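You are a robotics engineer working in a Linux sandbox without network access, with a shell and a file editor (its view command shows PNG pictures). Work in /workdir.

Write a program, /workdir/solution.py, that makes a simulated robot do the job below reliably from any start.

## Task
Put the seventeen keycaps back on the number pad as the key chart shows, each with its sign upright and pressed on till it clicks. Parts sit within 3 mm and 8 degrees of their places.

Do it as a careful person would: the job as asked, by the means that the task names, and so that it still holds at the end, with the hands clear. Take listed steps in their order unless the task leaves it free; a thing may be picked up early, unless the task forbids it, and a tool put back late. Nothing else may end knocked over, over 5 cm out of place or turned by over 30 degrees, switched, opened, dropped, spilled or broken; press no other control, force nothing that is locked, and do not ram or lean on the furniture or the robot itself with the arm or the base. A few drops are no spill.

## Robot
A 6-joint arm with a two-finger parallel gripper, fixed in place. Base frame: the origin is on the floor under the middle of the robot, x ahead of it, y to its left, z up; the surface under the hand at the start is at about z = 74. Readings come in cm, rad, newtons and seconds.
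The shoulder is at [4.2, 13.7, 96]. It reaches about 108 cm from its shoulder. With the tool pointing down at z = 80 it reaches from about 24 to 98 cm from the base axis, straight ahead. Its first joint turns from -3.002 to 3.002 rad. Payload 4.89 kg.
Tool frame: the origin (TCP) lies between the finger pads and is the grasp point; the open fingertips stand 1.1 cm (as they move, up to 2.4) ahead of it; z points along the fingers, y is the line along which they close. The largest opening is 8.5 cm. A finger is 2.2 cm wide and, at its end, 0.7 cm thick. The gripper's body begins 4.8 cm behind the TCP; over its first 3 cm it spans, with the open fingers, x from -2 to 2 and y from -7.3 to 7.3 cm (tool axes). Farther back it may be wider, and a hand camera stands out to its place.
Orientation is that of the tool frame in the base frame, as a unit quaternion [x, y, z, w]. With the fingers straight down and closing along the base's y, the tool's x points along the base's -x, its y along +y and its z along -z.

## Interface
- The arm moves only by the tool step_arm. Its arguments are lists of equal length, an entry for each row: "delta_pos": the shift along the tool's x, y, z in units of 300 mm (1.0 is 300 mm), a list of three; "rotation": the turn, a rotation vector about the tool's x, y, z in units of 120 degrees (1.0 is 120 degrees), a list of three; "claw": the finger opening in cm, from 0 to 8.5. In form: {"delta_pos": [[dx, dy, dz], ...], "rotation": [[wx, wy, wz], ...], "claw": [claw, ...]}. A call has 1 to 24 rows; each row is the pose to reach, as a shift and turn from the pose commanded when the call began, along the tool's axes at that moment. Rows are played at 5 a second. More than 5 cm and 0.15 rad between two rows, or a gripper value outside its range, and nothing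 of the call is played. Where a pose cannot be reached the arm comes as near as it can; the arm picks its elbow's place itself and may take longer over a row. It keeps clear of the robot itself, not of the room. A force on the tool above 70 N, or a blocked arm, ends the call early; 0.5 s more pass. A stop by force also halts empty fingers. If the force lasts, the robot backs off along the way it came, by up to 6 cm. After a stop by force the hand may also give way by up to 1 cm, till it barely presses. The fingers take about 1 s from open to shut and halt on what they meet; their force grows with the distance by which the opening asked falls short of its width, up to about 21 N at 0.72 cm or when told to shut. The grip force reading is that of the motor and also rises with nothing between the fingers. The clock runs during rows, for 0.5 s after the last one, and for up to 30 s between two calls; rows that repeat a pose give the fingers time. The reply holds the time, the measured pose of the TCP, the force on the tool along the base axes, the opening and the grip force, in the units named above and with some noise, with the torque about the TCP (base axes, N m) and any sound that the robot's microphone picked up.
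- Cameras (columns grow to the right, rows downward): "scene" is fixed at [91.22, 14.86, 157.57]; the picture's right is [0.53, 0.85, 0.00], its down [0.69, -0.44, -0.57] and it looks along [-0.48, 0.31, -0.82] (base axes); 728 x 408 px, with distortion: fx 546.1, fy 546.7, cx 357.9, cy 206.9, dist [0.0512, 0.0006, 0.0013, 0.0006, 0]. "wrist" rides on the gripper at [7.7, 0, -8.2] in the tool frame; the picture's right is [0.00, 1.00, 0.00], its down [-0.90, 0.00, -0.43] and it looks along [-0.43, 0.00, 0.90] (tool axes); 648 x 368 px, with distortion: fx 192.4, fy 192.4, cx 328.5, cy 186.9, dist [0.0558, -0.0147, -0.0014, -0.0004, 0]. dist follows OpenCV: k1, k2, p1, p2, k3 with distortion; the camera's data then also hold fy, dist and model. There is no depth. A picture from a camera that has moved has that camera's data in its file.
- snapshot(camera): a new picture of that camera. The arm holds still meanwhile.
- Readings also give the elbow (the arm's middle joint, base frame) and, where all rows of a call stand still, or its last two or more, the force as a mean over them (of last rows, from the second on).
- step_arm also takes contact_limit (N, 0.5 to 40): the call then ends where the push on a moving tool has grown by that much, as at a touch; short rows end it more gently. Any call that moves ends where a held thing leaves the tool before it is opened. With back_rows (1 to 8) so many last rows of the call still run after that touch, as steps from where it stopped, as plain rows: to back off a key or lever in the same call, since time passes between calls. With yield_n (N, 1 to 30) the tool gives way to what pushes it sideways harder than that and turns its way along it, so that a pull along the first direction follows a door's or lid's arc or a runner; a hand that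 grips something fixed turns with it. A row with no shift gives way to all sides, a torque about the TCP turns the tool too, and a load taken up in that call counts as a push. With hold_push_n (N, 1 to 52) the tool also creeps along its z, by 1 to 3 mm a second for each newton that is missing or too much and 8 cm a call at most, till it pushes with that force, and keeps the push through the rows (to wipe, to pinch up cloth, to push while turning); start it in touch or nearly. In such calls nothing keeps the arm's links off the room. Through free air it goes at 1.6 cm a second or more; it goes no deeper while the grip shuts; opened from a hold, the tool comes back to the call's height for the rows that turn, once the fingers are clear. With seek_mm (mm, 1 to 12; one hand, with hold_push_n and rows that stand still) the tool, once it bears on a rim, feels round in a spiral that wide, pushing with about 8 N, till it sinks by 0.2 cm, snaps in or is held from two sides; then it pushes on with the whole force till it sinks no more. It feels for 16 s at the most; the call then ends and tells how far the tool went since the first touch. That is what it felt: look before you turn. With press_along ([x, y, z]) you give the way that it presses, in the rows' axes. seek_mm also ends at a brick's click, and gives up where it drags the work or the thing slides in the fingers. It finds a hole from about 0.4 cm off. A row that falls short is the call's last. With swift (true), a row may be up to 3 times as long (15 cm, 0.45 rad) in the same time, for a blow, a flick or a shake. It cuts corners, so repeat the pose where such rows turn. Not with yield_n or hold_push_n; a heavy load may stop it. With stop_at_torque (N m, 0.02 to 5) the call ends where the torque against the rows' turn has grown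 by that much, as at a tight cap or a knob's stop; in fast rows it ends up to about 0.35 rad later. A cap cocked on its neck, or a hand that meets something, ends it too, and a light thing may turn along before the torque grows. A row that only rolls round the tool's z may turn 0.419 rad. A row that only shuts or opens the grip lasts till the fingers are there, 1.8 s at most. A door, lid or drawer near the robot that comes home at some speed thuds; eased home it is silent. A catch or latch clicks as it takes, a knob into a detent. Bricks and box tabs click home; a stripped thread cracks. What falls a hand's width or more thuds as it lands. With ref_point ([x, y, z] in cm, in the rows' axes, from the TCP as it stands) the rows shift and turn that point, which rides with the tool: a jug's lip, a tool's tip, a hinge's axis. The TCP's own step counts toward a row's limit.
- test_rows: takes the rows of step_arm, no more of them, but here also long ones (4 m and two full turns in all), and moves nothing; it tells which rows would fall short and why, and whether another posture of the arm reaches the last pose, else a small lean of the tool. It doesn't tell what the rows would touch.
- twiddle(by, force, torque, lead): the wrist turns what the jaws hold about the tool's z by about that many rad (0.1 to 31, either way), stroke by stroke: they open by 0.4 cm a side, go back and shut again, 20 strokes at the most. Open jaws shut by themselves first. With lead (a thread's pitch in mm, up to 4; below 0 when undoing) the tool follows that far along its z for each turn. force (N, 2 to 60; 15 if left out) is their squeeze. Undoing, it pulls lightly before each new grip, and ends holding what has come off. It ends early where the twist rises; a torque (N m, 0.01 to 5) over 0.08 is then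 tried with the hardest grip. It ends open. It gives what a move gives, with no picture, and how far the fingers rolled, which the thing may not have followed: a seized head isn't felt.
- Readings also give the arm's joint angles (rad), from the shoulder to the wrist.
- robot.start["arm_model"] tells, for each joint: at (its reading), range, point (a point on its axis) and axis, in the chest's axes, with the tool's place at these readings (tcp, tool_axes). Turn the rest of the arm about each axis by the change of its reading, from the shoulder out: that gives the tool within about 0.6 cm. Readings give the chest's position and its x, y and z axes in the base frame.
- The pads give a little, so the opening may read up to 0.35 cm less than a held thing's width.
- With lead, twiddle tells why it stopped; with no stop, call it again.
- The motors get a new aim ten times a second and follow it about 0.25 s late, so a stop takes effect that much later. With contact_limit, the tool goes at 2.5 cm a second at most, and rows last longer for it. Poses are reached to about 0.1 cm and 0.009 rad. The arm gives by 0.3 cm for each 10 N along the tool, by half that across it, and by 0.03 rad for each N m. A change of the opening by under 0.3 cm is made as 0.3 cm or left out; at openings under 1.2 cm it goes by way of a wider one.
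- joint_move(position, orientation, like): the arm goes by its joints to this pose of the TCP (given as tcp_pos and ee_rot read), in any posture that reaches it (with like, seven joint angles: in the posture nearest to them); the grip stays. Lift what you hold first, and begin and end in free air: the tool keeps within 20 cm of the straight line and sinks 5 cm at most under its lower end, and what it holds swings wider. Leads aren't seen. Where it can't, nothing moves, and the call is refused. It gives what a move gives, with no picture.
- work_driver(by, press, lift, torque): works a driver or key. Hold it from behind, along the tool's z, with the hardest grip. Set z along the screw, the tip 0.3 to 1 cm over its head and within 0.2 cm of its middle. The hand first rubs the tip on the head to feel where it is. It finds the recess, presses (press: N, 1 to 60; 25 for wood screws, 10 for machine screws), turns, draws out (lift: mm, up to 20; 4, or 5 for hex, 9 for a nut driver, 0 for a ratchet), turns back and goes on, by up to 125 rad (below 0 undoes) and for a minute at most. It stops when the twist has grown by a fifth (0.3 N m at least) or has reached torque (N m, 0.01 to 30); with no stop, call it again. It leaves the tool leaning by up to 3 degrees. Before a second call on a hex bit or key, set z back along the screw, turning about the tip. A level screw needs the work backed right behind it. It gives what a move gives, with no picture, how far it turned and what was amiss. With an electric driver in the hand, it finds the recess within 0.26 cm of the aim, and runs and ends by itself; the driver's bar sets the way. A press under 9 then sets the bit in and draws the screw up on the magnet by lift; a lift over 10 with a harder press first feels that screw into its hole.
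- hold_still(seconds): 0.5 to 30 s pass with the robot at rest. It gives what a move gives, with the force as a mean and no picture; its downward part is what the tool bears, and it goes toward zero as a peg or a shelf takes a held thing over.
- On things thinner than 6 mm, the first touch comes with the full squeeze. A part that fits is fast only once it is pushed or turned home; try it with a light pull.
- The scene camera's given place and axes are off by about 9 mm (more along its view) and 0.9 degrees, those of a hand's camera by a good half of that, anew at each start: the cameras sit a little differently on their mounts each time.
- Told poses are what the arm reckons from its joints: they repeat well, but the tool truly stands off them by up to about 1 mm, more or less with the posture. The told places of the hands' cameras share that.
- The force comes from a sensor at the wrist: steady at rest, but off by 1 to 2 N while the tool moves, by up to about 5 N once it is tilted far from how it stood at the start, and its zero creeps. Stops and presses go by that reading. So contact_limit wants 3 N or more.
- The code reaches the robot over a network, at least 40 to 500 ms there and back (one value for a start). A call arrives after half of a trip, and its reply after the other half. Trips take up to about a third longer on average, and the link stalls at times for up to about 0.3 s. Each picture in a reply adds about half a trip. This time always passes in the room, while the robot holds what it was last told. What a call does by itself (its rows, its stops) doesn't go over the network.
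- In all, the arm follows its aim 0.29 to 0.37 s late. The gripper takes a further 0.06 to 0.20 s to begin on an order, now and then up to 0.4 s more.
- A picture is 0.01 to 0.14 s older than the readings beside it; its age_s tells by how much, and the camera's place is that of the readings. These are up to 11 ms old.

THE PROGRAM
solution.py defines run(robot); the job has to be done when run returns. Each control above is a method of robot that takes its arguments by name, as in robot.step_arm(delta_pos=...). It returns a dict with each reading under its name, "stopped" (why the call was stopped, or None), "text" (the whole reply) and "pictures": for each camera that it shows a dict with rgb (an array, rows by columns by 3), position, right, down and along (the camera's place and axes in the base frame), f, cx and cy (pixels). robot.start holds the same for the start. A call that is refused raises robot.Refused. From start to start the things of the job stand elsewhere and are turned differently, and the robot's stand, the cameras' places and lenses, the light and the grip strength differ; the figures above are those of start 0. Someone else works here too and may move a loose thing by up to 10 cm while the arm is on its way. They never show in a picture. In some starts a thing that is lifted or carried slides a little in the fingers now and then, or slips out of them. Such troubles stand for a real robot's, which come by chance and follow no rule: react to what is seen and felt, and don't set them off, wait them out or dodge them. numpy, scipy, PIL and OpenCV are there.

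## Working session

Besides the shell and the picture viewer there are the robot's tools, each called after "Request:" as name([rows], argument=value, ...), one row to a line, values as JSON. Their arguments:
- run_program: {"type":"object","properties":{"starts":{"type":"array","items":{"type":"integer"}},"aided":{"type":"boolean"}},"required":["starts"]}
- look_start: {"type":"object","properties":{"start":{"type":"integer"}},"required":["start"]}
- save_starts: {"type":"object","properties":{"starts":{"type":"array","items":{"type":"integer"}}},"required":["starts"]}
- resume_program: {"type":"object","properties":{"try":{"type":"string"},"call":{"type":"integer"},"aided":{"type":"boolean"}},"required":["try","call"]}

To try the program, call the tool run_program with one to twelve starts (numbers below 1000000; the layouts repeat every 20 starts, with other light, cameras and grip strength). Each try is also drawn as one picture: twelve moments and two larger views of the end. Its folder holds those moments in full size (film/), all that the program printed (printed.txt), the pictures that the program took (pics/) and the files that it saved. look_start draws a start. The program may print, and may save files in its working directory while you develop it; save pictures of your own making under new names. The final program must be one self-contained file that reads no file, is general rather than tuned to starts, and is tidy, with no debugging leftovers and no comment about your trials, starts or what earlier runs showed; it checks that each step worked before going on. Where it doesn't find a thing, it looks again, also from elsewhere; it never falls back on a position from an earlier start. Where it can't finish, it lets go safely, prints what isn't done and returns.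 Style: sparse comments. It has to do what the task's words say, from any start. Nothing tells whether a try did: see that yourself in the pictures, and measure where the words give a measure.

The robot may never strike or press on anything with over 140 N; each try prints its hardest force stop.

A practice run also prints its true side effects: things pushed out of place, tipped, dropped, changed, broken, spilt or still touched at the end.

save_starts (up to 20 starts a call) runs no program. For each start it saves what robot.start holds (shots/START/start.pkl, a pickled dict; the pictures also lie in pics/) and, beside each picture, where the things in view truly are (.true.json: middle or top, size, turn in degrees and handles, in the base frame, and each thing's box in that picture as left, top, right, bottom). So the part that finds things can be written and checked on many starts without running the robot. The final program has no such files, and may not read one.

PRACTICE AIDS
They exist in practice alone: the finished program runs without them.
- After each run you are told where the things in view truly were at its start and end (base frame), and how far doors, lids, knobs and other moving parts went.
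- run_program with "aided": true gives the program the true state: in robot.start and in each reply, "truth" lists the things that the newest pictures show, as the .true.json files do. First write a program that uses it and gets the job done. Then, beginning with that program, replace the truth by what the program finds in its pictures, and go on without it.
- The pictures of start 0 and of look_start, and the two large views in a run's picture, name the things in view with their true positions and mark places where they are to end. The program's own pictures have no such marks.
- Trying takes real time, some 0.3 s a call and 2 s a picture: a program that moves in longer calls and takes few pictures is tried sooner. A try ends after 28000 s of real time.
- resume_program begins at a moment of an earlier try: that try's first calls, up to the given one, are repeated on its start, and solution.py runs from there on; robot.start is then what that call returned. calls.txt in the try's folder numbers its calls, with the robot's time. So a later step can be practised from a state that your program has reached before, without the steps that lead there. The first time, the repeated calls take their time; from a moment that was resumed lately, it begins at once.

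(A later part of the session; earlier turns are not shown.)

```bash
cd /workdir && cat src/f_caps.py src/f_shape.py
```

```text
SIGNS = [np.pad(sign[::-1], 14) / np.float32(255) for sign in np.hsplit(
    cv2.imdecode(np.frombuffer(base64.b64decode(SIGN_STRIP), np.uint8), cv2.IMREAD_GRAYSCALE), len(KEYS))]
CAP_HEIGHT = 1.15
TAPER = 0.1
HALF = np.array([(1.85, 0.9) if key == "0" else (0.9, 1.85) if key in ("+", "Enter") else (0.9, 0.9) for key in KEYS])
FACE = HALF - TAPER
BARRED = [key in ("/", "*", "-", "8", "+", "4", "5", "6", "2", "Enter") for key in KEYS]


class Cap:
    """A keycap: p is the middle of its top, and R's columns point right, up its sign and out of it."""

    def __init__(self, key, p, R, score=0.0):
        self.key, self.p, self.R, self.score = key, p, R, score
        self.sights = 0

    @property
    def tilt(self):
        return math.acos(np.clip(self.R[2, 2], -1, 1))

    @property
    def yaw(self):
        x = turn(-tilt_of(self.R[:, 2])) @ self.R[:, 0]
        return math.atan2(x[1], x[0])

    @property
    def middle(self):
        return self.p - CAP_HEIGHT / 2 * self.R[:, 2]

    def outline(self):
        grid = box(np.linspace(-1, 1, 5), np.linspace(-1, 1, 5), (-1,))
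        return self.p + np.vstack([grid * [*HALF[self.key], CAP_HEIGHT], grid * [*FACE[self.key], 0]]) @ self.R.T

    def block(self):
        return Block(self.middle, self.R, [*(HALF[self.key] - TAPER / 2), CAP_HEIGHT / 2])


def ink_at(sign, u, v):
    shape = u.shape
    u, v = (np.float32(w * 20 + 27.5).reshape(1, -1) for w in (u, v))
    return cv2.remap(sign, u, v, cv2.INTER_LINEAR).reshape(shape + sign.shape[2:])


LEVEL = [np.eye(3)]
NEAR_LEVEL = LEVEL + [turn(0.4 * heading(a * math.pi / 4)) for a in range(8)]


class SignBank:
    """Every sign at every turn, for a rough match against a flat patch of a picture."""

    TURNS = np.arange(36) * math.pi / 18

    def __init__(self):
        v, u = np.mgrid[-7:8, -7:8] / 10
        self.disc = np.hypot(u, v) < 0.73
        u, v = u[self.disc], v[self.disc]
        self.weight = np.float32(np.clip((0.85 - np.hypot(u, v)) / 0.3, 0, 1))
        self.trend = np.float32(np.linalg.qr(np.c_[u * 0 + 1, u, v, (u * u + v * v) ** 2] * self.weight[:, None])[0])
        self.bank = np.array([self.normalise(np.array([
            -ink_at(blur(sign, 1.3), u * math.cos(a) + v * math.sin(a), v * math.cos(a) - u * math.sin(a))
            for a in self.TURNS]), 0.0) for sign in SIGNS])

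    def normalise(self, patches, noise):
        patches = patches * self.weight
        patches -= patches @ self.trend @ self.trend.T
        return patches / np.sqrt((patches ** 2).sum(1, keepdims=True) + np.float32(noise))

    def guesses(self, view, p, reach, planes, keys):
        """The best rough poses near p, two for each sign, the best first."""
        level = level_grid((0, 0), round(reach, 1) + 0.7, 0.1, 0.0)
        planes = [R for R in planes if R[:, 2] @ unit(view.p - p) > 0.35]
        bank, tops, places, caps = self.bank[list(keys)].reshape(-1, self.disc.sum()), [], [], []
        for R in planes:
            grid = p + level @ R.T
            patch = np.log(view.sample(view.grey, grid) + 30)
            windows = np.lib.stride_tricks.sliding_window_view(patch, (15, 15))[..., self.disc]
            middles = grid[7:-7, 7:-7].reshape(-1, 3)
            scores = bank @ self.normalise(windows.reshape(len(middles), -1), 0.03).T * view.sees(middles)
            tops.append(scores.max(1).reshape(len(keys), -1))
            places.append(middles[scores.argmax(1)].reshape(len(keys), -1, 3))
        for i, key in enumerate(keys if planes else []):
            scores = np.array([top[i] for top in tops])
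            for _ in range(2):
                plane, a = np.unravel_index(scores.argmax(), scores.shape)
                ray = places[plane][i, a] - view.p
                caps.append(Cap(key, view.p + ray * (p[2] - view.p[2]) / ray[2], planes[plane] @ spin(self.TURNS[a]), scores[plane, a]))
                scores[:, abs(wrap(self.TURNS - self.TURNS[a])) < 0.8] = -1
        return sorted(caps, key=lambda cap: -cap.score)


BANK = SignBank()


class Patch:
    """The pixels of one cap's top in one view, and how well a pose explains them."""

    def __init__(self, view, cap, softness):
        self.view, self.half, self.usable = view, FACE[cap.key], False
        x, y = self.half + 0.1
        outline = view.project(cap.p + box((-x, x), (-y, y), (0,)) @ cap.R.T)
        low = np.clip(outline.min(0), 1, view.grey.shape[::-1]).astype(int)
        high = np.clip(outline.max(0) + 1, 1, np.array(view.grey.shape[::-1]) - 1).astype(int)
        pixels = np.mgrid[low[0]:max(low[0], high[0]), low[1]:max(low[1], high[1])].reshape(2, -1).T
        if not 30 < len(pixels) < 9000 or cap.R[:, 2] @ (view.p - cap.p) < 0.25 * np.linalg.norm(view.p - cap.p):
            return
        self.rays = view.rays(pixels)
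        u, v, _ = self.hits(cap)
        keep = (abs(u) < x) & (abs(v) < y) & (view.clear[pixels[:, 1], pixels[:, 0]] > 0)
        self.rays, self.values = self.rays[keep], view.grey[pixels[keep, 1], pixels[keep, 0]]
        scale = (view.project(cap.p + 0.5 * cap.R.T[:2]) - view.project(cap.p - 0.5 * cap.R.T[:2])).T
        self.area = abs(np.linalg.det(scale))
        self.usable = ((abs(u) < 0.6) & (abs(v) < 0.6) & keep).sum() > max(30, 1.15 * self.area)
        if not self.usable:
            return
        spread = softness ** 2 * np.linalg.inv(scale.T @ scale)
        self.edge_width = np.tile(np.sqrt(np.diag(spread) + 0.02 ** 2), 2) / 0.85
        offsets = np.stack(np.mgrid[-9:10, -9:10][::-1], -1) / 20
        kernel = np.exp(-0.5 * (offsets @ np.linalg.inv(spread + 1e-4 * np.eye(2)) * offsets).sum(-1))
        ink = cv2.filter2D(SIGNS[cap.key], -1, np.float32(kernel / kernel.sum()))
        self.ink = np.dstack([ink, *np.gradient(ink, 0.05)[::-1]])

    def hits(self, cap):
        eye, rays = (self.view.p - cap.p) @ cap.R, self.rays @ cap.R
        slope = rays[:, :2] / np.minimum(rays[:, 2:], -1e-3)
        return *(eye[:2] - eye[2] * slope).T, slope

    def terms(self, u, v):
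        """What the shades of a top are made of: a step at each edge, a smooth trend and the sign."""
        ink = ink_at(self.ink, u, v)
        beyond = np.tanh((np.c_[u, v, -u, -v] - np.tile(self.half, 2)) / self.edge_width)
        return np.c_[u * 0 + 1, beyond + 1, u, v, u * u, u * v, v * v, ink[:, 0]], beyond, ink[:, 1:]

    @staticmethod
    def regress(basis, values):
        normal = basis.T @ basis + 1e-3 * np.diag(([1e-6] + [1] * 9 + [0.01])[:basis.shape[1]])
        shades = np.linalg.solve(normal, basis.T @ values)
        return shades, values - basis @ shades

    def linearise(self, cap):
        """The residuals and their change with the pose."""
        u, v, slope = self.hits(cap)
        basis, beyond, ink_slope = self.terms(u, v)
        weight = np.prod(0.65 - 0.35 * beyond, 1)[:, None]
        shades, residual = self.regress(basis * weight, self.values * weight[:, 0])
        steep = (1 - beyond ** 2) / self.edge_width * shades[1:5]
        du, dv = ((shades[-1] * ink_slope + steep[:, :2] - steep[:, 2:]) * weight).T
        depth = du * slope[:, 0] + dv * slope[:, 1]
        change = self.regress(basis * weight, np.c_[-du, -dv, depth, depth * v, -depth * u, du * v - dv * u])[1]
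        noise = math.sqrt(residual @ residual / len(residual) + 0.3) * 2
        return residual / noise, change / noise

    def likeness(self, cap):
        """The share of the top's pattern that the sign explains, less what speaks against it."""
        u, v, _ = self.hits(cap)
        weight = np.clip((0.75 - np.maximum(abs(u), abs(v))) / 0.12, 0, 1)
        basis, values = self.terms(u, v)[0] * weight[:, None], self.values * weight
        (shades, residual), plain = self.regress(basis, values), self.regress(basis[:, :-1], values)[1]
        share = 1 - residual @ residual / (plain @ plain + 1e-6)
        return share * np.clip(-shades[-1] / (0.25 * abs(shades[0]) + 1), 0, 1) - self.oddness(cap)

    def oddness(self, cap):
        """How far the colours and the size are from those of this key."""
        def colours(u, v):
            return np.log(self.view.sample(self.view.rgb, cap.p + box(u, v, (0,))[None] @ cap.R.T)[0] + 8)

        def ramp(value, low, high):
            return float(np.clip((value - low) / (high - low), 0, 1))

        top = np.median(colours((-0.55, -0.45, 0.45, 0.55), (-0.25, -0.15, 0.35, 0.5)), 0)
        green, blue = top[1:] - top[0]
        not_orange = ramp(green, -0.36, -0.24) + ramp(blue, -0.6, -0.4)
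        not_pale = ramp(green, -0.25, -0.35) + ramp(green, 0.1, 0.22) + ramp(blue, -0.45, -0.7) + ramp(blue, 0.2, 0.35)
        odd = not_orange if KEYS[cap.key] == "Enter" else not_pale
        bar = colours((-0.2, -0.1, 0, 0.1, 0.2), (-0.52, -0.47, -0.42)).mean(0) - top
        odd += 0.08 * (ramp(bar[2] - bar[0], 0.06, 0.0) if BARRED[cap.key] else ramp(bar[2] - bar[0], 0.03, 0.09))
        across = (-0.4, 0, 0.4)
        for half, ends in zip(self.half, ([colours((x,), across) for x in (-1.3, 1.3)], [colours(across, (y,)) for y in (-1.3, 1.3)])):
            step = max(np.abs(np.median(end, 0) - top).max() for end in ends)
            odd += 0.3 * ramp(step, 0.15, 0.4) if half > 1 else 0.1 * ramp(step, 0.12, 0.06) * (cap.p[2] < TABLE_Z + 3)
        return odd


def fit_cap(start, views, z_slack=0.4, tilt_slack=0.3):
    """Refines a cap's pose on the views; the slacks tell how far its height and tilt may be off."""
    cap = Cap(start.key, start.p.copy(), start.R.copy())
    for softness in (1.35, 0.7):
        patches = [patch for patch in (Patch(view, cap, softness) for view in views) if patch.usable]
        if not patches:
            return Cap(start.key, start.p, start.R)
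        for _ in range(5):
            residuals, changes = zip(*(patch.linearise(cap) for patch in patches))
            prior = np.zeros((3, 6))
            prior[0, :3] = cap.R[2] / z_slack
            prior[1, 3] = prior[2, 4] = 1 / tilt_slack
            wanted = np.r_[(start.p[2] - cap.p[2]) / z_slack, tilt_of(start.R[:, 2] @ cap.R)[:2] / tilt_slack]
            J = np.vstack(changes + (prior,))
            step = np.linalg.solve(J.T @ J + np.diag([4.0, 4, 4, 2, 2, 2]), J.T @ np.concatenate(residuals + (wanted,)))
            step /= max(1.0, np.abs(step).max() / 0.15)
            cap.p, cap.R = cap.p + cap.R @ step[:3], cap.R @ turn(step[3:])
            if np.abs(step).max() < 0.01:
                break
    cap.score = float(np.average([patch.likeness(cap) for patch in patches], weights=[patch.area for patch in patches]))
    cap.sights = len(patches)
    return cap


def read_cap(p, views, reach, z_slack=0.4):
    """The readings of a cap near p, one for each likely key, the best first."""
    seeing = sorted((view for view in views if view.sees(p)), key=lambda view: -unit(view.p - p)[2])[:2]
    guesses = [BANK.guesses(view, p, reach, NEAR_LEVEL, range(len(KEYS))) for view in seeing]
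    if not guesses:
        return []
    starts = [guess for guess in guesses[0][:8] if guess.score > 0.45]
    for guess in starts if len(seeing) == 2 else []:
        for other in [other for other in guesses[1] if other.key == guess.key and other.score > 0.45]:
            rays = np.c_[guess.p - seeing[0].p, seeing[1].p - other.p]
            lengths, miss = np.linalg.lstsq(rays, seeing[1].p - seeing[0].p, rcond=None)[:2]
            if len(miss) and miss[0] < 0.06 and abs(lengths - 1).max() < 0.25 and other.R[:, 1] @ guess.R[:, 1] > 0:
                guess.p = seeing[0].p + lengths[0] * rays[:, 0]
                break
    fits = [fit_cap(start, views, z_slack) for start in starts]
    best = max(fits, key=lambda cap: cap.score * min(cap.sights, 2), default=None)
    if best and best.score > 0.5:
        likely = dict.fromkeys([best.key] + [guess.key for guess in guesses[0][:10]])
        fits += [fit_cap(Cap(key, best.p, best.R), views, z_slack) for key in likely]
    by_key = {cap.key: cap for cap in sorted(fits, key=lambda cap: cap.score) if cap.sights >= len(seeing)}
    return sorted(by_key.values(), key=lambda cap: -cap.score)


def ground_under(view, z, step):
    """A grid on a level under the camera, and where the picture shows it well."""
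    height = view.p[2] - z
    grid = level_grid(view.p + 0.8 * height * view.R[:, 2], min(1.35 * height, 32), step, z)
    return grid, np.uint8(view.sees(grid) & (np.linalg.norm(grid - view.p, axis=-1) < 1.75 * height))


def lumps(view, z):
    """Places on a level where a picture shows corners at a keycap's scale."""
    grid, seen = ground_under(view, z, 0.125)
    shade = blur(np.log(view.sample(view.grey, grid) + 25), 0.6)
    dx, dy = (slope * cv2.erode(seen, np.ones((5, 5))) for slope in np.gradient(shade))
    xx, xy, yy = blur(dx * dx, 5), blur(dx * dy, 5), blur(dy * dy, 5)
    corner = np.sqrt(np.maximum(xx + yy - np.hypot(xx - yy, 2 * xy), 0) / 2) * cv2.erode(seen, np.ones((9, 9)))
    return [grid[at] for at in peaks(np.float32(corner), 12, 0.012)]


def blobs(view, z):
    """Patches of a keycap's size and colour that stand out on nearly all sides, with their strength."""
    grid, seen = ground_under(view, z, 0.25)
    colour = np.log(blur(view.sample(view.rgb, grid), 1.2) + 12)
    steps = [np.rint(10 * heading(a)[:2]).astype(int) for a in np.arange(12) * math.pi / 6]
    around = np.array([np.roll(colour, step, (0, 1)) for step in steps])
    hidden = np.array([np.roll(seen, step, (0, 1)) == 0 for step in steps])
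    contrast = np.sort(np.maximum(abs(around - colour).max(-1), hidden), 0)[2] * (hidden.sum(0) < 6)
    green, blue = colour[..., 1] - colour[..., 0], colour[..., 2] - colour[..., 0]
    pale, orange = (abs(green + 0.07) < 0.2) & (abs(blue + 0.13) < 0.35), (green < -0.33) & (blue < green - 0.3)
    light = colour[..., 0] > np.median(around[..., 0], 0) - 0.3
    strength = blur(np.float32(np.minimum(contrast, 0.5) * (pale | orange) * light * seen), 2)
    return [(strength[at], grid[at]) for at in peaks(strength, 8, 0.04)]


class Body:
    """Points along the edges of a cap and inside its walls, about its middle."""

    def __init__(self, key):
        signs = np.array([(1, 1), (-1, 1), (-1, -1), (1, -1)])
        foot, top = (np.c_[signs * half, np.full(4, z * CAP_HEIGHT / 2)] for half, z in ((HALF[key], -1), (FACE[key], 1)))
        walls = [unit(np.cross(foot[i] - foot[i - 1], top[i] - foot[i])) for i in range(4)]
        rows = []
        for i in range(4):
            for a, b, faces in ((foot[i - 1], foot[i], (walls[i], -UP)), (top[i - 1], top[i], (walls[i], UP)),
                                (foot[i], top[i], (walls[i], walls[(i + 1) % 4]))):
                count = round(np.linalg.norm(b - a) / 0.38)
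                rows += [(a + (b - a) * (n + 0.5) / count, unit(b - a), *faces) for n in range(count)]
            ends = (foot + top) / 2
            count = round(np.linalg.norm(ends[i] - ends[i - 1]) / 0.45)
            rows += [(ends[i - 1] + (ends[i] - ends[i - 1]) * n / count, 0 * UP, walls[i], walls[i]) for n in range(1, count)]
        self.parts = np.float32(rows).transpose(1, 0, 2)
        self.inner = ~self.parts[1].any(-1)
        steps = np.arange(0, math.pi, 0.2)
        spins = steps if HALF[key].max() > 1 else steps[:8]
        self.turns = np.float32([turn(tilt * heading(a)) @ spin(angle) for tilt in np.linspace(0, math.pi, 14)
                                 for a in np.linspace(0, 2 * math.pi, 1 + round(28 * math.sin(tilt)), endpoint=False)
                                 for angle in spins])


class Glimpse:
    """The edges round a place in one view, as a camera that faced the place would see them."""

    STEP, SIZE = 0.06, 90

    def __init__(self, view, place):
        self.distance = np.linalg.norm(view.p - place)
        self.axes = np.float32(turn(tilt_of(unit(view.p - place))))
        grid = place + level_grid((0, 0), self.SIZE * self.STEP, self.STEP, 0.0) @ self.axes.T
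        colour = blur(np.log(view.sample(view.rgb, grid) + 25), 1.0)
        dy, dx = np.gradient(colour, axis=(0, 1))
        across = [np.linalg.norm(dy * math.cos(a) - dx * math.sin(a), axis=-1) for a in np.arange(8) * math.pi / 8]
        edges = [np.maximum(across[i] - across[i - 4], 0) for i in range(8)] + [np.max(across, 0)]
        edges = np.float32([edge ** 2 / (edge ** 2 + 0.025 ** 2) * (0.3 + 0.7 * edge / cv2.dilate(edge + 1e-6, np.ones((15, 15))))
                            for edge in edges]) * view.sees(grid)
        self.sharp, self.soft = edges, np.float32([blur(edge, 2.0) for edge in edges])

    def pixels(self, points):
        flat = points[..., :2] * (self.distance / self.STEP / (self.distance - points[..., 2:]))
        return np.clip(np.rint(flat).astype(int) + self.SIZE, 0, 2 * self.SIZE)

    def template(self, body, p, R):
        """For each pose: where the body's points appear, which layer of edges they want, and their weights."""
        points, along, *faces = body.parts[:, None] @ (R.transpose(0, 2, 1) @ self.axes)
        points = points + (p @ self.axes)[:, None]
        sight = np.float32([0, 0, 1]) - points / self.distance
        facing = np.maximum(*((face * sight).sum(-1) for face in faces))
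        along = along[..., :2] - along[..., 2:] * sight[..., :2]
        layer = np.where(body.inner, 8, np.rint(np.arctan2(along[..., 1], along[..., 0]) * 8 / math.pi).astype(int) % 8)
        weight = np.where(body.inner, -2 * np.maximum(facing - 0.3, 0), np.linalg.norm(along, axis=-1) * (facing > 0))
        return self.pixels(points), layer, weight / np.maximum(weight, 0).sum(1, keepdims=True)

    def scores(self, body, p, R, edges):
        pixels, layer, weight = self.template(body, p, R)
        return (edges[layer, pixels[..., 1], pixels[..., 0]] * weight).sum(1)

    def sweep(self, body, places):
        """Rough scores of all the body's turns at all these places."""
        pixels, layer, weight = self.template(body, np.zeros((1, 3), np.float32), body.turns)
        reach = 48
        windows = np.lib.stride_tricks.sliding_window_view(self.soft, (2 * reach + 1,) * 2, (1, 2))[..., ::3, ::3]
        u, v = np.clip((self.pixels(places @ self.axes) - self.SIZE + reach + 1) // 3, 0, 2 * reach // 3).T
        corners = np.clip(pixels - reach, 0, 2 * (self.SIZE - reach))
        return np.array([np.tensordot(w, windows[k, at[:, 1], at[:, 0]], 1)[v, u] for at, k, w in zip(corners, layer, np.float32(weight))])


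def fit_body(key, place, views, room):
    """The pose near a place at which a cap's edges are best seen; room(points) is their gap to known things."""
    body, glimpses, random = Body(key), [Glimpse(view, place) for view in views], np.random.default_rng(0)
    places = np.float32(box(*[np.arange(-2, 2.1, 0.2)] * 3))
    places = places[(np.linalg.norm(places, axis=1) < 2.3) & (room(place + places) > 0.35)]
    if not len(places):
        return []
    rough = sum(glimpse.sweep(body, places) for glimpse in glimpses)

    def climb(p, R, steps, layer):
        for step in steps:
            moves = np.float32(random.normal(0, step, (120, 6)) * (np.arange(120) > 0)[:, None])
            ps, Rs = p + moves[:, :3], np.float32(Rotation.from_rotvec(moves[:, 3:]).as_matrix() @ R)
            scores = np.mean([glimpse.scores(body, ps, Rs, getattr(glimpse, layer)) for glimpse in glimpses], 0)
            mean = moves[np.argsort(-scores)[:6]].mean(0)
            p, R = p + mean[:3], turn(mean[3:]) @ R
        overlap = max(0.0, -0.1 - room(place + p + body.parts[0] @ R.T).min())
        return np.sort(scores)[-3] - 0.5 * overlap, p, R

    fits = [climb(places[rough[i].argmax()], body.turns[i], (0.09, 0.07, 0.05), "soft") for i in np.argsort(-rough.max(1))[:30]]
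    fits = [climb(p, R @ flip, (0.05, 0.04, 0.03, 0.02, 0.015, 0.01), "sharp")
            for _, p, R in sorted(fits, key=lambda fit: -fit[0])[:6] for flip in (np.eye(3), np.diag([1.0, -1.0, -1.0]))]
    return [Cap(key, place + p + CAP_HEIGHT / 2 * R[:, 2], R, score) for score, p, R in sorted(fits, key=lambda fit: -fit[0])]
```

```bash
cd /workdir && cat src/g_room.py src/h_grasp.py dev/z_debug.py dev/rl.py dev/ed.py
```

```text
# Heights above the board on which the pad stands.
BOARD_THICKNESS = 0.5
PLATE_TOP = 1.45
SWITCH_TOP = 2.05
STEM_SEEN = 2.6
STEM_TOP = 2.75
CLICKED_TOP = 3.23
RESTING_TOP = 3.36
RELEASE_TOP = 3.68
FREE_AIR = 3.9
LOOK_HEIGHT = 5.3


class Pad:
    """The number pad: p is on the board under the middle of the keys, and R's y points to its far side."""

    def __init__(self, p, yaw):
        self.p, self.yaw, self.R = p, yaw, spin(yaw)

    def spot(self, key, height):
        return self.p + self.R @ SPOTS[key] + height * UP

    def cap(self, key, height=CLICKED_TOP):
        return Cap(key, self.spot(key, height), self.R)

    def covers(self, points, margin):
        return (abs((points - self.p) @ self.R - [0, 0.6, 0])[..., :2] < np.array([4.3, 6.0]) + margin).all(-1)

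    def blocks(self, seated):
        bare = [Block(self.spot(key, 0), self.R, half) for key in range(len(KEYS)) if key not in seated
                for half in ((0.6, 0.6, SWITCH_TOP), (0.22, 0.22, STEM_TOP))]
        return [Block(self.p + self.R @ [0, 0.6, 0], self.R, (4.3, 6.0, PLATE_TOP))] + bare + [self.cap(key).block() for key in seated]

    def sighted(self, view, seated):
        """The pad as a view shows it near this place, the keys that agree with it and those that don't."""
        stems = np.vstack([stems_in(view, self.p[2] + STEM_SEEN)[0], np.full(3, 1e3)])
        points, in_view = {}, []
        for key in range(len(KEYS)):
            if key in seated:
                cap = fit_cap(self.cap(key), [view], 0.01, 0.02)
                visible, point, found = cap.sights, cap.p, cap.score > 0.55
            else:
                spot = self.spot(key, STEM_SEEN)
                sight_line = spot + np.outer((0.02, 0.04, 0.07), view.p - spot)
                visible = (view.sees(spot + box((-0.3, 0.3), (-0.3, 0.3), (0,))).all()
                           and all(self.cap(other).block().gap(sight_line) > 0.05 for other in seated))
                point = stems[np.linalg.norm(stems - spot, axis=1).argmin()]
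                found = flat_distance(point, spot) < 0.7
            in_view += [key] * bool(visible)
            if visible and found:
                points[key] = at_height(point, self.p[2])
        if len(points) < 3:
            return self, [], in_view
        keys, points, weights = list(points), np.array(list(points.values())), np.ones(len(points))
        for _ in range(4):
            p, yaw = fit_plane_motion(SPOTS[keys], points, weights)
            errors = np.linalg.norm(SPOTS[keys] @ spin(yaw).T + p - points, axis=1)
            weights = 1 / (1 + (errors / 0.08) ** 2)
        agreeing = [key for key, error in zip(keys, errors) if error < 0.25]
        return Pad(p, yaw), agreeing, [key for key in in_view if key not in agreeing]

    def sought(self, view, seated):
        """The pad wherever a view shows it best, or None."""
        match = match_stems(stems_in(view, self.p[2] + STEM_SEEN)[0], [key for key in range(len(KEYS)) if key not in seated])
        places = [self] + ([Pad(at_height(match[0], self.p[2]), match[1])] if match else [])
        if seated:
            for guess in BANK.guesses(view, self.p + CLICKED_TOP * UP, 13, LEVEL, list(seated))[:8]:
                cap = fit_cap(guess, [view], 0.01, 0.02)
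                places.append(Pad(at_height(cap.p - spin(cap.yaw) @ SPOTS[cap.key], self.p[2]), cap.yaw))
        best = max((place.sighted(view, seated) for place in places), key=lambda result: len(result[1]))[0]
        pad, agreeing, others = best.sighted(view, seated)
        return pad if len(agreeing) >= max(6, len(others)) else None

    def is_at(self, other, keys):
        return all(flat_distance(self.spot(key, 0), other.spot(key, 0)) < 0.14 for key in keys)

    def strays(self, view, seated):
        """Places where something lies on the pad that is not a seated cap, with their strength."""
        covered = [self.spot(key, CLICKED_TOP + (key in seated)) for key in self.sighted(view, seated)[2]]
        found = [(0.45, np.mean([other for other in covered if flat_distance(p, other) < 2.9], 0)) for p in covered]
        grid = level_grid(self.p, 8, 0.15, self.p[2] + CLICKED_TOP)
        free = self.covers(grid, 0.3) & view.without(self.cap(key) for key in seated).sees(grid)
        red, green, _ = np.moveaxis(view.sample(view.rgb, grid) + 6, -1, 0)
        lighter = np.clip((green / (np.percentile(green[free], 40) if free.any() else 1) - 1.15) / 0.9, 0, 1)
        light = blur(np.float32(lighter * free * (red > 0.8 * green)), 3)
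        return found + [(0.7 * light[at], grid[at]) for at in peaks(light, 12, 0.25)]


def find_chart(views, pad):
    """The leaning plane behind the pad on which two views agree, as a block; None if there is none."""
    u, v = np.meshgrid(np.arange(-36, 36.1, 0.4), np.arange(1, 25, 0.4))
    details = [cv2.Sobel(blur(np.log(view.grey + 20), 1.2), -1, 1, 0) for view in views]

    def frame(x):
        return pad.p + x[0] * pad.R[:, 1], spin(pad.yaw + x[1]) @ turn([math.pi / 2 - x[2], 0, 0])

    def agreement(x):
        foot, R = frame(x)
        grid = foot + np.dstack([u, v, 0 * u]) @ R.T
        seen = views[0].sees(grid) & views[1].sees(grid)
        a, b = (view.sample(detail, grid) * seen for view, detail in zip(views, details))
        return a * b, (a * a + b * b) / 2

    def score(x):
        shared, total = agreement(x)
        return shared.sum() / (total.sum() + 1e-6)

    best = max(((ahead, yaw, 0.5) for ahead in np.arange(8, 30) for yaw in np.arange(-0.4, 0.41, 0.08)), key=score)
    best = minimize(lambda x: -score(x), best, method="Nelder-Mead", options={
        "initial_simplex": np.array(best) + np.vstack([np.zeros(3), np.diag([0.5, 0.04, 0.04])]), "maxfev": 120}).x
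    shared, total = (np.convolve(part.sum(0), np.ones(5), "same") for part in agreement(best))
    marked = u[0, (shared > 0.75 * total) & (total > 0.04 * total.max())]
    if score(best) < 0.4 or len(marked) < 20:
        return None
    foot, R = frame(best)
    return Block(foot + R @ [(marked[0] + marked[-1]) / 2, 13, -4], R, [(marked[-1] - marked[0]) / 2 + 2, 15, 4])


def free_spots(view, pad):
    """Places on the board with nothing near them, the nearest to the pad first."""
    grid = level_grid(pad.p, 24, 0.25, pad.p[2])
    rgb = np.log(blur(view.sample(view.rgb, grid), 1) + 8)
    bare = (rgb[..., 1] - rgb[..., 0] > 0.2) & (rgb[..., 2] - rgb[..., 1] < 0.1) & view.sees(grid)
    room = cv2.distanceTransform(np.uint8(bare), cv2.DIST_L2, 5) * 0.25
    score = np.minimum(room, 4.0) - 0.03 * np.linalg.norm(grid - pad.p + 3 * pad.R[:, 1], axis=-1)
    return [grid[at] for at in peaks(np.float32(score), 8, 0.0) if room[at] > 2.5 and not pad.covers(grid[at], 2.5)]


CAMERA = np.array([7.7, 0.0, -8.2])
GRIP_DEPTH = 0.4
TOUCH = 4.0
ON_ITS_SIDE = math.pi / 2 + math.atan2(TAPER, CAP_HEIGHT)


class Grasp:
    """A way to hold a cap: sides 0 to 3 take it by two walls, 4 to 7 by its top and its foot.

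    lean tips the hand about the line of the fingers, bite is how far the fingers reach over the cap,
    shift moves them along their width, and play is how much wider than the cap they open.
    """

    def __init__(self, key, side, lean=0.0, bite=GRIP_DEPTH, shift=0.0, play=1.0):
        self.key, self.lean, self.bite, self.shift, self.play = key, lean, bite, shift, play
        self.by_walls = side < 4
        frame = spin(side * math.pi / 2) @ turn([0 if self.by_walls else math.pi / 2, 0, 0])
        self.length, self.width, height = np.r_[2 * HALF[key], CAP_HEIGHT] @ abs(frame)
        self.opening = self.width + play
        self.fits_pad = self.by_walls and lean == 0 and bite == GRIP_DEPTH and shift == 0
        self.turn = frame @ hand(0, lean)
        extent = (self.length - TAPER) / 2 * abs(math.sin(lean)) + height / 2 * abs(math.cos(lean))
        self.offset = self.turn @ [shift, 0, bite - extent - tip_reach(self.width - 0.2)] - CAP_HEIGHT / 2 * UP

    def tool(self, cap):
        """The tool's pose that holds a cap so."""
        return cap.p + cap.R @ self.offset, cap.R @ self.turn

    def held(self, p, R):
        """The cap in a tool at this pose."""
        cap_R = R @ self.turn.T
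        return Cap(self.key, p - cap_R @ self.offset, cap_R)

    def outline(self, p, R):
        return np.vstack([gripper_points(p, R, self.width), self.held(p, R).outline()])

    def landing(self):
        """The hand's lean that sets the cap down best, and how many turns the cap then is from upright."""
        side = 1 + 0.7 * (self.length > 2)
        for pitch, turns in ((0, 0), (ON_ITS_SIDE, side), (-ON_ITS_SIDE, side), (math.pi, 2)) if self.by_walls else ((0, 1.2),):
            needed = wrap(self.lean - pitch)
            lean = float(np.clip(needed, -0.85, 0.55))
            R = hand(0, lean)
            drop = self.held(0 * UP, R).outline()[:, 2].min() - self.outline(0 * UP, R)[:, 2].min()
            if abs(needed - lean) < 0.27 and drop < 0.3:
                return lean, turns + abs(needed - lean) + drop
        return None, np.inf


def grasps_for(key):
    leans = (0, 0.25, 0.45, 0.65, 0.85, 1.1, 1.35, 1.6, 1.85, 2.1, 2.35, 2.6, 2.85, math.pi)
    yield from (Grasp(key, side, play=play) for play in (1.0, 0.55) for side in range(4))
    for lean, sign, side in itertools.product(leans, (1, -1), range(8)):
        if (sign > 0 or 0 < lean < math.pi) and (side < 4 or lean < 0.7):
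            yield from (Grasp(key, side, sign * lean, *way) for way in itertools.product((0.75, 0.5, 0.2), (0, 0.4, -0.4), (1.0, 0.55)))


import pickle, time, traceback
np.set_printoptions(precision=2, suppress=True, linewidth=200)
_names = 'lock slash star minus seven eight nine plus four five six one two three enter zero dot'.split()
LOG = dict(views=[], text=[])
_stack = []
def _say(*a):
    LOG['text'].append('  ' * len(_stack) + ' '.join(str(x) for x in a))
def _show(x):
    if isinstance(x, Cap): return '<%s %s tilt %.0f yaw %.1f s %.2f/%d>' % ((KEYS+['under','underw'])[x.key], x.p, np.degrees(x.tilt), np.degrees(x.yaw), x.score, x.sights)
    if isinstance(x, Grasp): return '<G %s w %.2f lean %.2f bite %.2f shift %.1f land %s>' % (KEYS[x.key], x.opening, x.lean, x.bite, x.shift, _show(x.landing()))
    if isinstance(x, Pad): return '<Pad %s %.2f>' % (x.p, np.degrees(x.yaw))
    if isinstance(x, Block): return '<Block %s %s %s>' % (x.p, x.R[:, 2], x.half)
    if isinstance(x, View): return 'v%d' % getattr(x, 'index', -1)
    if isinstance(x, (list, tuple)): return '[' + ' '.join(_show(y) for y in x[:3]) + ']'
    if isinstance(x, (Job, set)): return ''
    if isinstance(x, float): return '%.3f' % x
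    return str(x).replace('\n', '')
def _trace(owner, name, enter=True, only=None):
    f = owner[name] if isinstance(owner, dict) else getattr(owner, name)
    def g(*a, **k):
        loud = only is None or (_stack and _stack[-1] in only)
        if loud and enter: _say(name, *[_show(x) for x in a])
        _stack.append(name)
        try: r = f(*a, **k)
        finally: _stack.pop()
        if loud and (r is not None or not enter): _say(name + '->', _show(r), *([] if enter else ['<-'] + [_show(x) for x in a[:2]]))
        return r
    if isinstance(owner, dict): owner[name] = g
    else: setattr(owner, name, g)
for _n in 'find_pad calibrate_camera touch_board locate_chart follow_pad survey examine pick set_down place press put_on search_near circle review scan_pad read_unread'.split():
    if hasattr(Job, _n): _trace(Job, _n)
for _n in EXTRA_TRACE: _trace(Job, _n)
_trace(Job, 'choose_grasp', False); _trace(Job, 'pad_stays', False); _trace(Job, 'carry', False); _trace(globals(), 'find_chart', False)
_trace(globals(), 'fit_cap', False, ('place', 'put_on')); _trace(globals(), 'read_cap', False, ('examine', 'circle')); _trace(globals(), 'fit_body', False)
_look = Job.look
def _logged_look(self):
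    if LOG.get('t', 0) > 3400: raise Stuck('dev time limit')
    v = _look(self); v.index = len(LOG['views'])
    LOG['views'].append(dict(tag=list(_stack), p=self.arm.p, R=self.arm.R, width=self.arm.width, truth=LOG.get('truth'), seated=set(self.seated), mount=self.mount,
                             pad=self.pad and (self.pad.p, self.pad.yaw), call=LOG.get('calls', 0)))
    if LOG.get('truth') and _stack and _stack[-1] in ('place', 'put_on', 'examine', 'circle', 'search_near'):
        near = min(LOG['truth'], key=lambda t: not t['name'].startswith(_names[LOG.get('key', 0)]))
        _say('v%d truth' % v.index, near['name'], near['centre'], near.get('yaw'), near.get('tilt'), near.get('foot_top_z'))
    else: _say('v%d' % v.index, 'call', LOG.get('calls', 0))
    return v
Job.look = _logged_look
_pick = Job.pick
_put_on = Job.put_on
def _limited(self, key):
    LOG['key'] = key; LOG['puts'] = LOG.get('puts', 0) + 1
    if LOG['puts'] > 90: raise Stuck('dev limit')
    return _put_on(self, key)
Job.put_on = _limited
_follow = Arm.follow
_rng = np.random.default_rng(int(time.time() * 1000) % 100000)
def _dropping(self, poses, **k):
    if 'drop' in FLAGS and _stack[-2:] == ['place', 'carry'] and k.get('contact_limit') == 6 and len(poses) > 4 and LOG['key'] not in LOG.setdefault('dropped', set()):
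        LOG['dropped'].add(LOG['key'])
        if _rng.random() < 0.6:
            n = max(2, len(poses) - int(_rng.uniform(0, 12 if _rng.random() < 0.8 else len(poses))))
            _follow(self, poses[:n], **k)
            self.move(self.p + [*_rng.uniform(-0.7, 0.7, 2), _rng.uniform(0.3, 0.9)], turn([*_rng.normal(0, 0.2, 2), 0]) @ spin(_rng.normal(0, 0.3)) @ self.R)
            self.grip(self.width + 1.0); self.move(self.p + 1.5 * UP); self.grip(0.0); _say('DROP', KEYS[LOG['key']], self.p)
            return False
    return _follow(self, poses, **k)
Arm.follow = _dropping
class _Robot:
    def __init__(self, robot): self.r = robot; self.start = robot.start; self.Refused = robot.Refused
    def __getattr__(self, name):
        def call(**k):
            r = getattr(self.r, name)(**k); LOG['calls'] = LOG.get('calls', 0) + 1
            if name == 'snapshot': LOG['truth'] = r.get('truth')
            else:
                heard = [l for l in r['text'].splitlines() if l.startswith('heard')]
                if r['stopped'] or heard or (_stack and _stack[-1] in ('press', 'touch_board', 'place', 'pick')):
                    _say('c%d t%.0f' % (LOG['calls'], r['t']), np.array(r['tcp_pos']), 'F', r['contact_force'], 'w', r['grip_width'], (r['stopped'] or '')[:60], *heard)
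                LOG['t'] = r['t']
            return r
        return call
_run = run
def run(robot):
    t0 = time.time()
    try: _run(_Robot(robot))
    except Exception: print(traceback.format_exc()[-900:]); _say(traceback.format_exc())
    T = LOG['text']
    print('dev: t %.0f real %.0f calls %d pics %d' % (LOG.get('t', 0), time.time() - t0, LOG['calls'], len(LOG['views'])),
          {n: sum((l.strip() + ' ').startswith(n + ' ') for l in T) for n in ('put_on', 'pick', 'set_down', 'search_near', 'circle', 'follow_pad', 'survey')}, 'drops', sum('DROP' in l for l in T), 'slips', sum('left the tool' in l for l in T))
    open('trace.txt', 'w').write('\n'.join(T)); pickle.dump(LOG['views'], open('views.pkl', 'wb'))
import pickle, glob, json, time, sys, os
exec(''.join(open(f).read() for f in sorted(glob.glob('/workdir/src/*.py'))))
np.set_printoptions(precision=3,suppress=True,linewidth=170)
NAMES='lock slash star minus seven eight nine plus four five six one two three enter zero dot'.split()
class Run:
    def __init__(s,name):
        s.dir='/workdir/runs/'+name; s.meta=pickle.load(open(s.dir+'/views.pkl','rb'))
        s.mount=s.meta[-1]['mount']; s.files=sorted(glob.glob(s.dir+'/pics/*_wrist.png'),key=lambda f:int(os.path.basename(f).split('_')[0]))[1:]
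    def view(s,i):
        m=s.meta[i]; f=s.files[i][:-4]
        pic=json.load(open(f+'.json')); pic['rgb']=cv2.imread(f+'.png')[...,::-1]
        v=View(pic,m['p'],s.mount); v.hide_gripper(m['p'],m['R'],m['width']); return v
    def truth(s,i,key):
        for t in s.meta[i]['truth'] or []:
            if t['name'].startswith(NAMES[key]): return t
def crop(v,p,size=70,z=4,cap=None,mask=False):
    u=np.round(v.project(p)); im=v.rgb.copy()
    if mask: im[v.clear==0]+=[40,0,0]
    im=cv2.getRectSubPix(im,(size,size),(float(u[0]),float(u[1])))
    im=np.uint8(np.clip(cv2.resize(im,None,fx=z,fy=z,interpolation=cv2.INTER_CUBIC),0,255)).copy()
    if cap is not None:
        o=(v.project(cap.corners()[[4,5,7,6]])-u+size/2)*z-.5
        cv2.polylines(im,[np.int32(o)],True,(255,0,0),1)
    return im
def sheet(tiles,n,name='a'):
    tiles=list(tiles); tiles+= [tiles[0]*0]*(-len(tiles)%n)
    cv2.imwrite('/workdir/v/%s.png'%name,np.vstack([np.hstack(tiles[i:i+n]) for i in range(0,len(tiles),n)])[...,::-1])
def overlay(v,p,cap,size=56,z=4):
    u=np.round(v.project(p)); im=crop(v,p,size,z)
    if cap is not None:
        b=Body(cap.key); pts=cap.middle+b.parts[0]@cap.R.T
        vis=np.maximum(*[((f@cap.R.T)*(v.p-pts)).sum(1) for f in b.parts[2:]])>0
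        for q,top in zip(pts[vis&~b.inner],b.parts[0][vis&~b.inner,2]>0.56):
            o=(v.project(q)-u+size/2)*z-.5; cv2.circle(im,(int(o[0]),int(o[1])),1,(255,255,0) if top else (255,0,0),-1)
    return im
def show(c): return '<%s mid %s tilt %.0f dir %.0f s %.3f>'%((KEYS+['u','uw'])[c.key],np.round(c.middle,2),np.degrees(c.tilt),np.degrees(np.arctan2(c.R[1,2],c.R[0,2])),c.score)
def sub(f,a,b):
    f='/workdir/'+f; s=open(f).read(); assert s.count(a)==1,(f,a,s.count(a)); open(f,'w').write(s.replace(a,b))
def cut(f,a,b,new=''):
    f='/workdir/'+f; s=open(f).read(); i=s.index(a); j=s.index(b,i) if b else len(s); open(f,'w').write(s[:i]+new+s[j:])
```

```bash
cd /workdir && python3 dev/brief.py 014/8 | cut -c1-220; sed -n 835,900p runs/014_start8/trace.txt | cut -c1-230
```

```text
73 2 e:2@43,47 t0 G DROP o o c:2@42,48 t96
114 2 o c:2@42,48 t94 G(0.00,0.75,1.2) set_do
169 2 o c:2@36,52 t96 G(-1.10,0.75,0.2) set_do
187 2 e:2@38,50 t0 G !pick
234 . e:.@49,47 t0 G DROP
256 8 e:8@52,63 t0 G !pick
338 9 o c:9@40,66 t0 G !pick
357 9 o search
446 En e:Enter@31,57 t0 G DROP o c:Enter@43,51 t33
478 En e:Enter@43,51 t33 G(-0.25,0.75,0.0) set_do
530 NL e:Num Lock@32,45 t0 G DROP
549 5 e:5@28,50 t0 G DROP
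604 0 e:0@31,68 t0 G DROP o c:0@39,48 t179
636 0 o c:0@39,48 t179 G(-2.60,0.75,1.1) set_do
657 0 o c:0@36,52 t96 G(-1.10,0.75,0.2) set_do
678 0 e:0@37,50 t0 G
707 0 e:0@43,52 t3 DONE
755 7 e:7@25,46 t24 G(-0.25,0.75,0.0) set_do
775 7 e:7@36,53 t0 G DROP o c:7@37,56 t179
809 7 o c:7@37,56 t178 G(-2.35,0.75,1.0) !pick
825 7 o c:7@37,56 t179 G(-2.35,0.75,1.0) !pick
840 7 o c:7@37,56 t178 G(-2.60,0.75,1.1) set_do
861 NL o search
915 * e:*@66,42 t0 G DROP
975 NL o search
1034 / e:/@18,42 t15 G(0.25,0.75,0.0) set_do
1083 NL o search
1094 NL o search
1104 7 o c:7@36,51 t95 G(-1.10,0.75,0.2) set_do
1125 7 e:7@38,55 t0 G !pick
1139 NL o search
1149 NL o search
1166 review !pad_stays follow
1217 NL o search
1234 NL o search
1261 NL o search
1271 NL o search
1296 NL o search
1315 NL o search
1342 NL o search
1361 NL o search
1388 NL e:Num Lock@21,61 t54 G(-0.65,0.75,0.0) !pick
1402 NL o search
  v165 truth seven keycap [37.4, 56.4, 75.1] 151.0 180 [74.5, 75.6]
  pick  <7 [37.37 56.36 74.37] tilt 179 yaw 68.8 s 0.00/0> <G 7 w 2.80 lean -2.35 bite 0.75 shift -0.4 land [-0.692 1.000]>
    c710 t1643 [41.97 53.43 80.8 ] F [1.6, -0.9, 0.8] w 2.81 
    c711 t1646 [39.74 54.85 78.22] F [1.3, -1.3, 1.2] w 2.81 stopped in row 10: the force on the tool changed by as much 
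    c712 t1648 [42.   53.44 80.75] F [1.6, -1.0, 0.4] w 2.81 
  pick-> False
put_on  4
  circle  [37.37 56.35 74.94] [4 4]
    v166 truth seven keycap [37.4, 56.4, 75.1] 151.0 180 [74.5, 75.6]
    v167 truth seven keycap [37.4, 56.4, 75.1] 151.0 180 [74.5, 75.6]
    v168 truth seven keycap [37.4, 56.4, 75.1] 151.0 180 [74.5, 75.6]
    v169 truth seven keycap [37.4, 56.4, 75.1] 151.0 180 [74.5, 75.6]
    fit_body-> [<7 [37.38 56.4  74.4 ] tilt 178 yaw -33.0 s 0.69/0> <7 [37.38 56.4  74.39] tilt 178 yaw -46.3 s 0.69/0> <7 [37.37 56.39 74.39] tilt 178 yaw -27.3 s 0.69/0>] <- 4 [37.37 56.35 74.94]
  circle-> <7 [37.38 56.4  74.4 ] tilt 178 yaw -33.0 s 0.00/0>
  choose_grasp-> <G 7 w 2.80 lean -2.60 bite 0.75 shift 0.0 land [-0.850 1.092]> <-  <7 [37.38 56.4  74.4 ] tilt 178 yaw -33.0 s 0.00/0>
  v170 truth seven keycap [37.4, 56.4, 75.1] 151.0 180 [74.5, 75.6]
  pick  <7 [37.38 56.4  74.4 ] tilt 178 yaw -33.0 s 0.00/0> <G 7 w 2.80 lean -2.60 bite 0.75 shift 0.0 land [-0.850 1.092]>
    c723 t1682 [35.43 52.99 80.87] F [1.0, -1.5, 0.7] w 2.81 
    c724 t1684 [36.72 55.14 77.17] F [0.9, -1.1, 1.1] w 2.81 
    c725 t1686 [36.64 55.17 77.09] F [1.3, -2.0, 0.5] w 2.81 
    c726 t1687 [36.63 55.17 77.1 ] F [1.6, -1.9, 0.1] w 2.81 
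    c727 t1689 [36.73 55.12 77.19] F [1.0, -1.4, 0.7] w 2.81 
    c728 t1691 [36.73 55.12 77.19] F [1.3, -1.8, 0.5] w 1.8 
  pick-> True
  set_down  [[53.76 52.78 74.41] [36.26 51.28 74.41] [36.51 62.53 74.41]]
    carry-> True <-  [37.2  52.98 77.  ]
    c731 t1699 [37.26 52.97 77.23] F [0.9, 0.2, 3.3] w 1.8 stopped in row 12: the force on the tool changed by as much 
put_on  0
  examine  <Num Lock [22.49 61.39 75.42] tilt 7 yaw 91.2 s 0.67/1>
    choose_grasp-> <G Num Lock w 2.80 lean 0.00 bite 0.40 shift 0.0 land [0.000 0.000]> <-  <Num Lock [22.49 61.39 75.42] tilt 0 yaw 91.2 s 0.00/0>
    v171 truth lock keycap [38.8, 57.7, 75.3] 1.0 95 [74.4, 76.3]
    v172 truth lock keycap [38.8, 57.7, 75.3] 1.0 95 [74.4, 76.3]
    read_cap-> [<Num Lock [22.75 61.67 75.49] tilt 17 yaw -91.7 s -0.20/2> <1 [22.85 60.47 77.67] tilt 56 yaw -7.5 s -0.25/2> </ [22.88 60.72 77.6 ] tilt 46 yaw -0.7 s -0.26/2>] <- [22.49 61.39 75.42] [v171 v172]
    v173 truth lock keycap [38.8, 57.7, 75.3] 1.0 95 [74.4, 76.3]
    read_cap-> [<Num Lock [22.76 61.76 75.51] tilt 5 yaw -89.6 s -0.09/3> </ [22.93 60.78 77.2 ] tilt 39 yaw 11.3 s -0.31/3> <1 [22.99 62.13 75.32] tilt 50 yaw 179.8 s -0.37/3>] <- [22.49 61.39 75.42] [v171 v172 v173]
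  circle  [22.56 61.4  74.84] [0 0]
    v174 truth lock keycap [38.8, 57.7, 75.3] 1.0 95 [74.4, 76.3]
    v175 truth lock keycap [38.8, 57.7, 75.3] 1.0 95 [74.4, 76.3]
    v176 truth lock keycap [38.8, 57.7, 75.3] 1.0 95 [74.4, 76.3]
    v177 truth lock keycap [38.8, 57.7, 75.3] 1.0 95 [74.4, 76.3]
    fit_body-> [<Num Lock [19.95 60.78 74.99] tilt 97 yaw -3.5 s 0.33/0> <Num Lock [19.94 60.79 74.99] tilt 97 yaw 86.2 s 0.33/0> <Num Lock [19.92 61.05 75.07] tilt 98 yaw 12.7 s 0.29/0>] <- 0 [22.56 61.4  74.84]
    read_cap-> [<Num Lock [20.89 59.94 74.63] tilt 30 yaw 0.3 s 0.16/4> <* [22.39 59.93 75.04] tilt 29 yaw -155.9 s -0.02/4> <+ [22.65 59.82 74.57] tilt 44 yaw -177.9 s -0.16/4>] <- [22.56 61.4  74.84] [v174 v175 v176]
  search_near  [22.49 61.39 75.42] 0
    v178 truth lock keycap [38.8, 57.7, 75.3] 1.0 95 [74.4, 76.3]
put_on  10
  examine  <6 [68.21 62.17 75.34] tilt 21 yaw 169.3 s 0.95/1>
    choose_grasp-> <G 6 w 2.80 lean 0.00 bite 0.40 shift 0.0 land [0.000 0.000]> <-  <6 [68.21 62.17 75.34] tilt 0 yaw 169.3 s 0.00/0>
    v179 truth six keycap [68.2, 62.2, 74.6] 169.0 0 [74.0, 75.1]
    v180 truth six keycap [68.2, 62.2, 74.6] 169.0 0 [74.0, 75.1]
    read_cap-> [<6 [68.2  62.16 74.98] tilt 3 yaw 168.9 s 0.92/2> <8 [68.22 62.16 74.97] tilt 3 yaw 169.3 s 0.80/2> <9 [68.14 61.73 74.97] tilt 6 yaw -10.2 s 0.77/2>] <- [68.21 62.17 75.34] [v179 v180]
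  examine-> <6 [68.2  62.17 74.98] tilt 0 yaw 169.0 s 0.92/0>
  choose_grasp-> <G 6 w 2.80 lean 0.00 bite 0.40 shift 0.0 land [0.000 0.000]> <-  <6 [68.2  62.17 74.98] tilt 0 yaw 169.0 s 0.92/0>
  pick  <6 [68.2  62.17 74.98] tilt 0 yaw 169.0 s 0.92/0> <G 6 w 2.80 lean 0.00 bite 0.40 shift 0.0 land [0.000 0.000]>
    c756 t1762 [68.27 62.18 80.68] F [0.7, -0.6, 0.7] w 2.81 
    c757 t1765 [68.12 62.12 77.01] F [0.4, -0.9, 1.0] w 2.81 
    c758 t1766 [68.24 62.18 76.89] F [0.9, -1.1, 1.3] w 2.81 
    c759 t1768 [68.13 62.24 77.  ] F [0.2, -0.9, 0.7] w 2.81 
    c760 t1769 [68.22 62.09 77.01] F [0.3, -0.7, 0.2] w 2.81 
    c761 t1771 [68.22 62.1  77.01] F [1.0, -0.9, 0.8] w 1.63 
  pick-> True
  place 
    carry-> True <-  [45.97 55.78 80.09]
    v181 truth six keycap [45.9, 55.8, 78.8] 0.0 1 [78.3, 79.4]
    pad_stays-> True <-  v181
    c766 t1787 [46.04 55.81 81.11] F [1.4, -1.0, 0.9] w 1.63 
    c767 t1788 [45.9  55.79 81.14] F [1.2, -0.6, 0.6] w 1.63 
```

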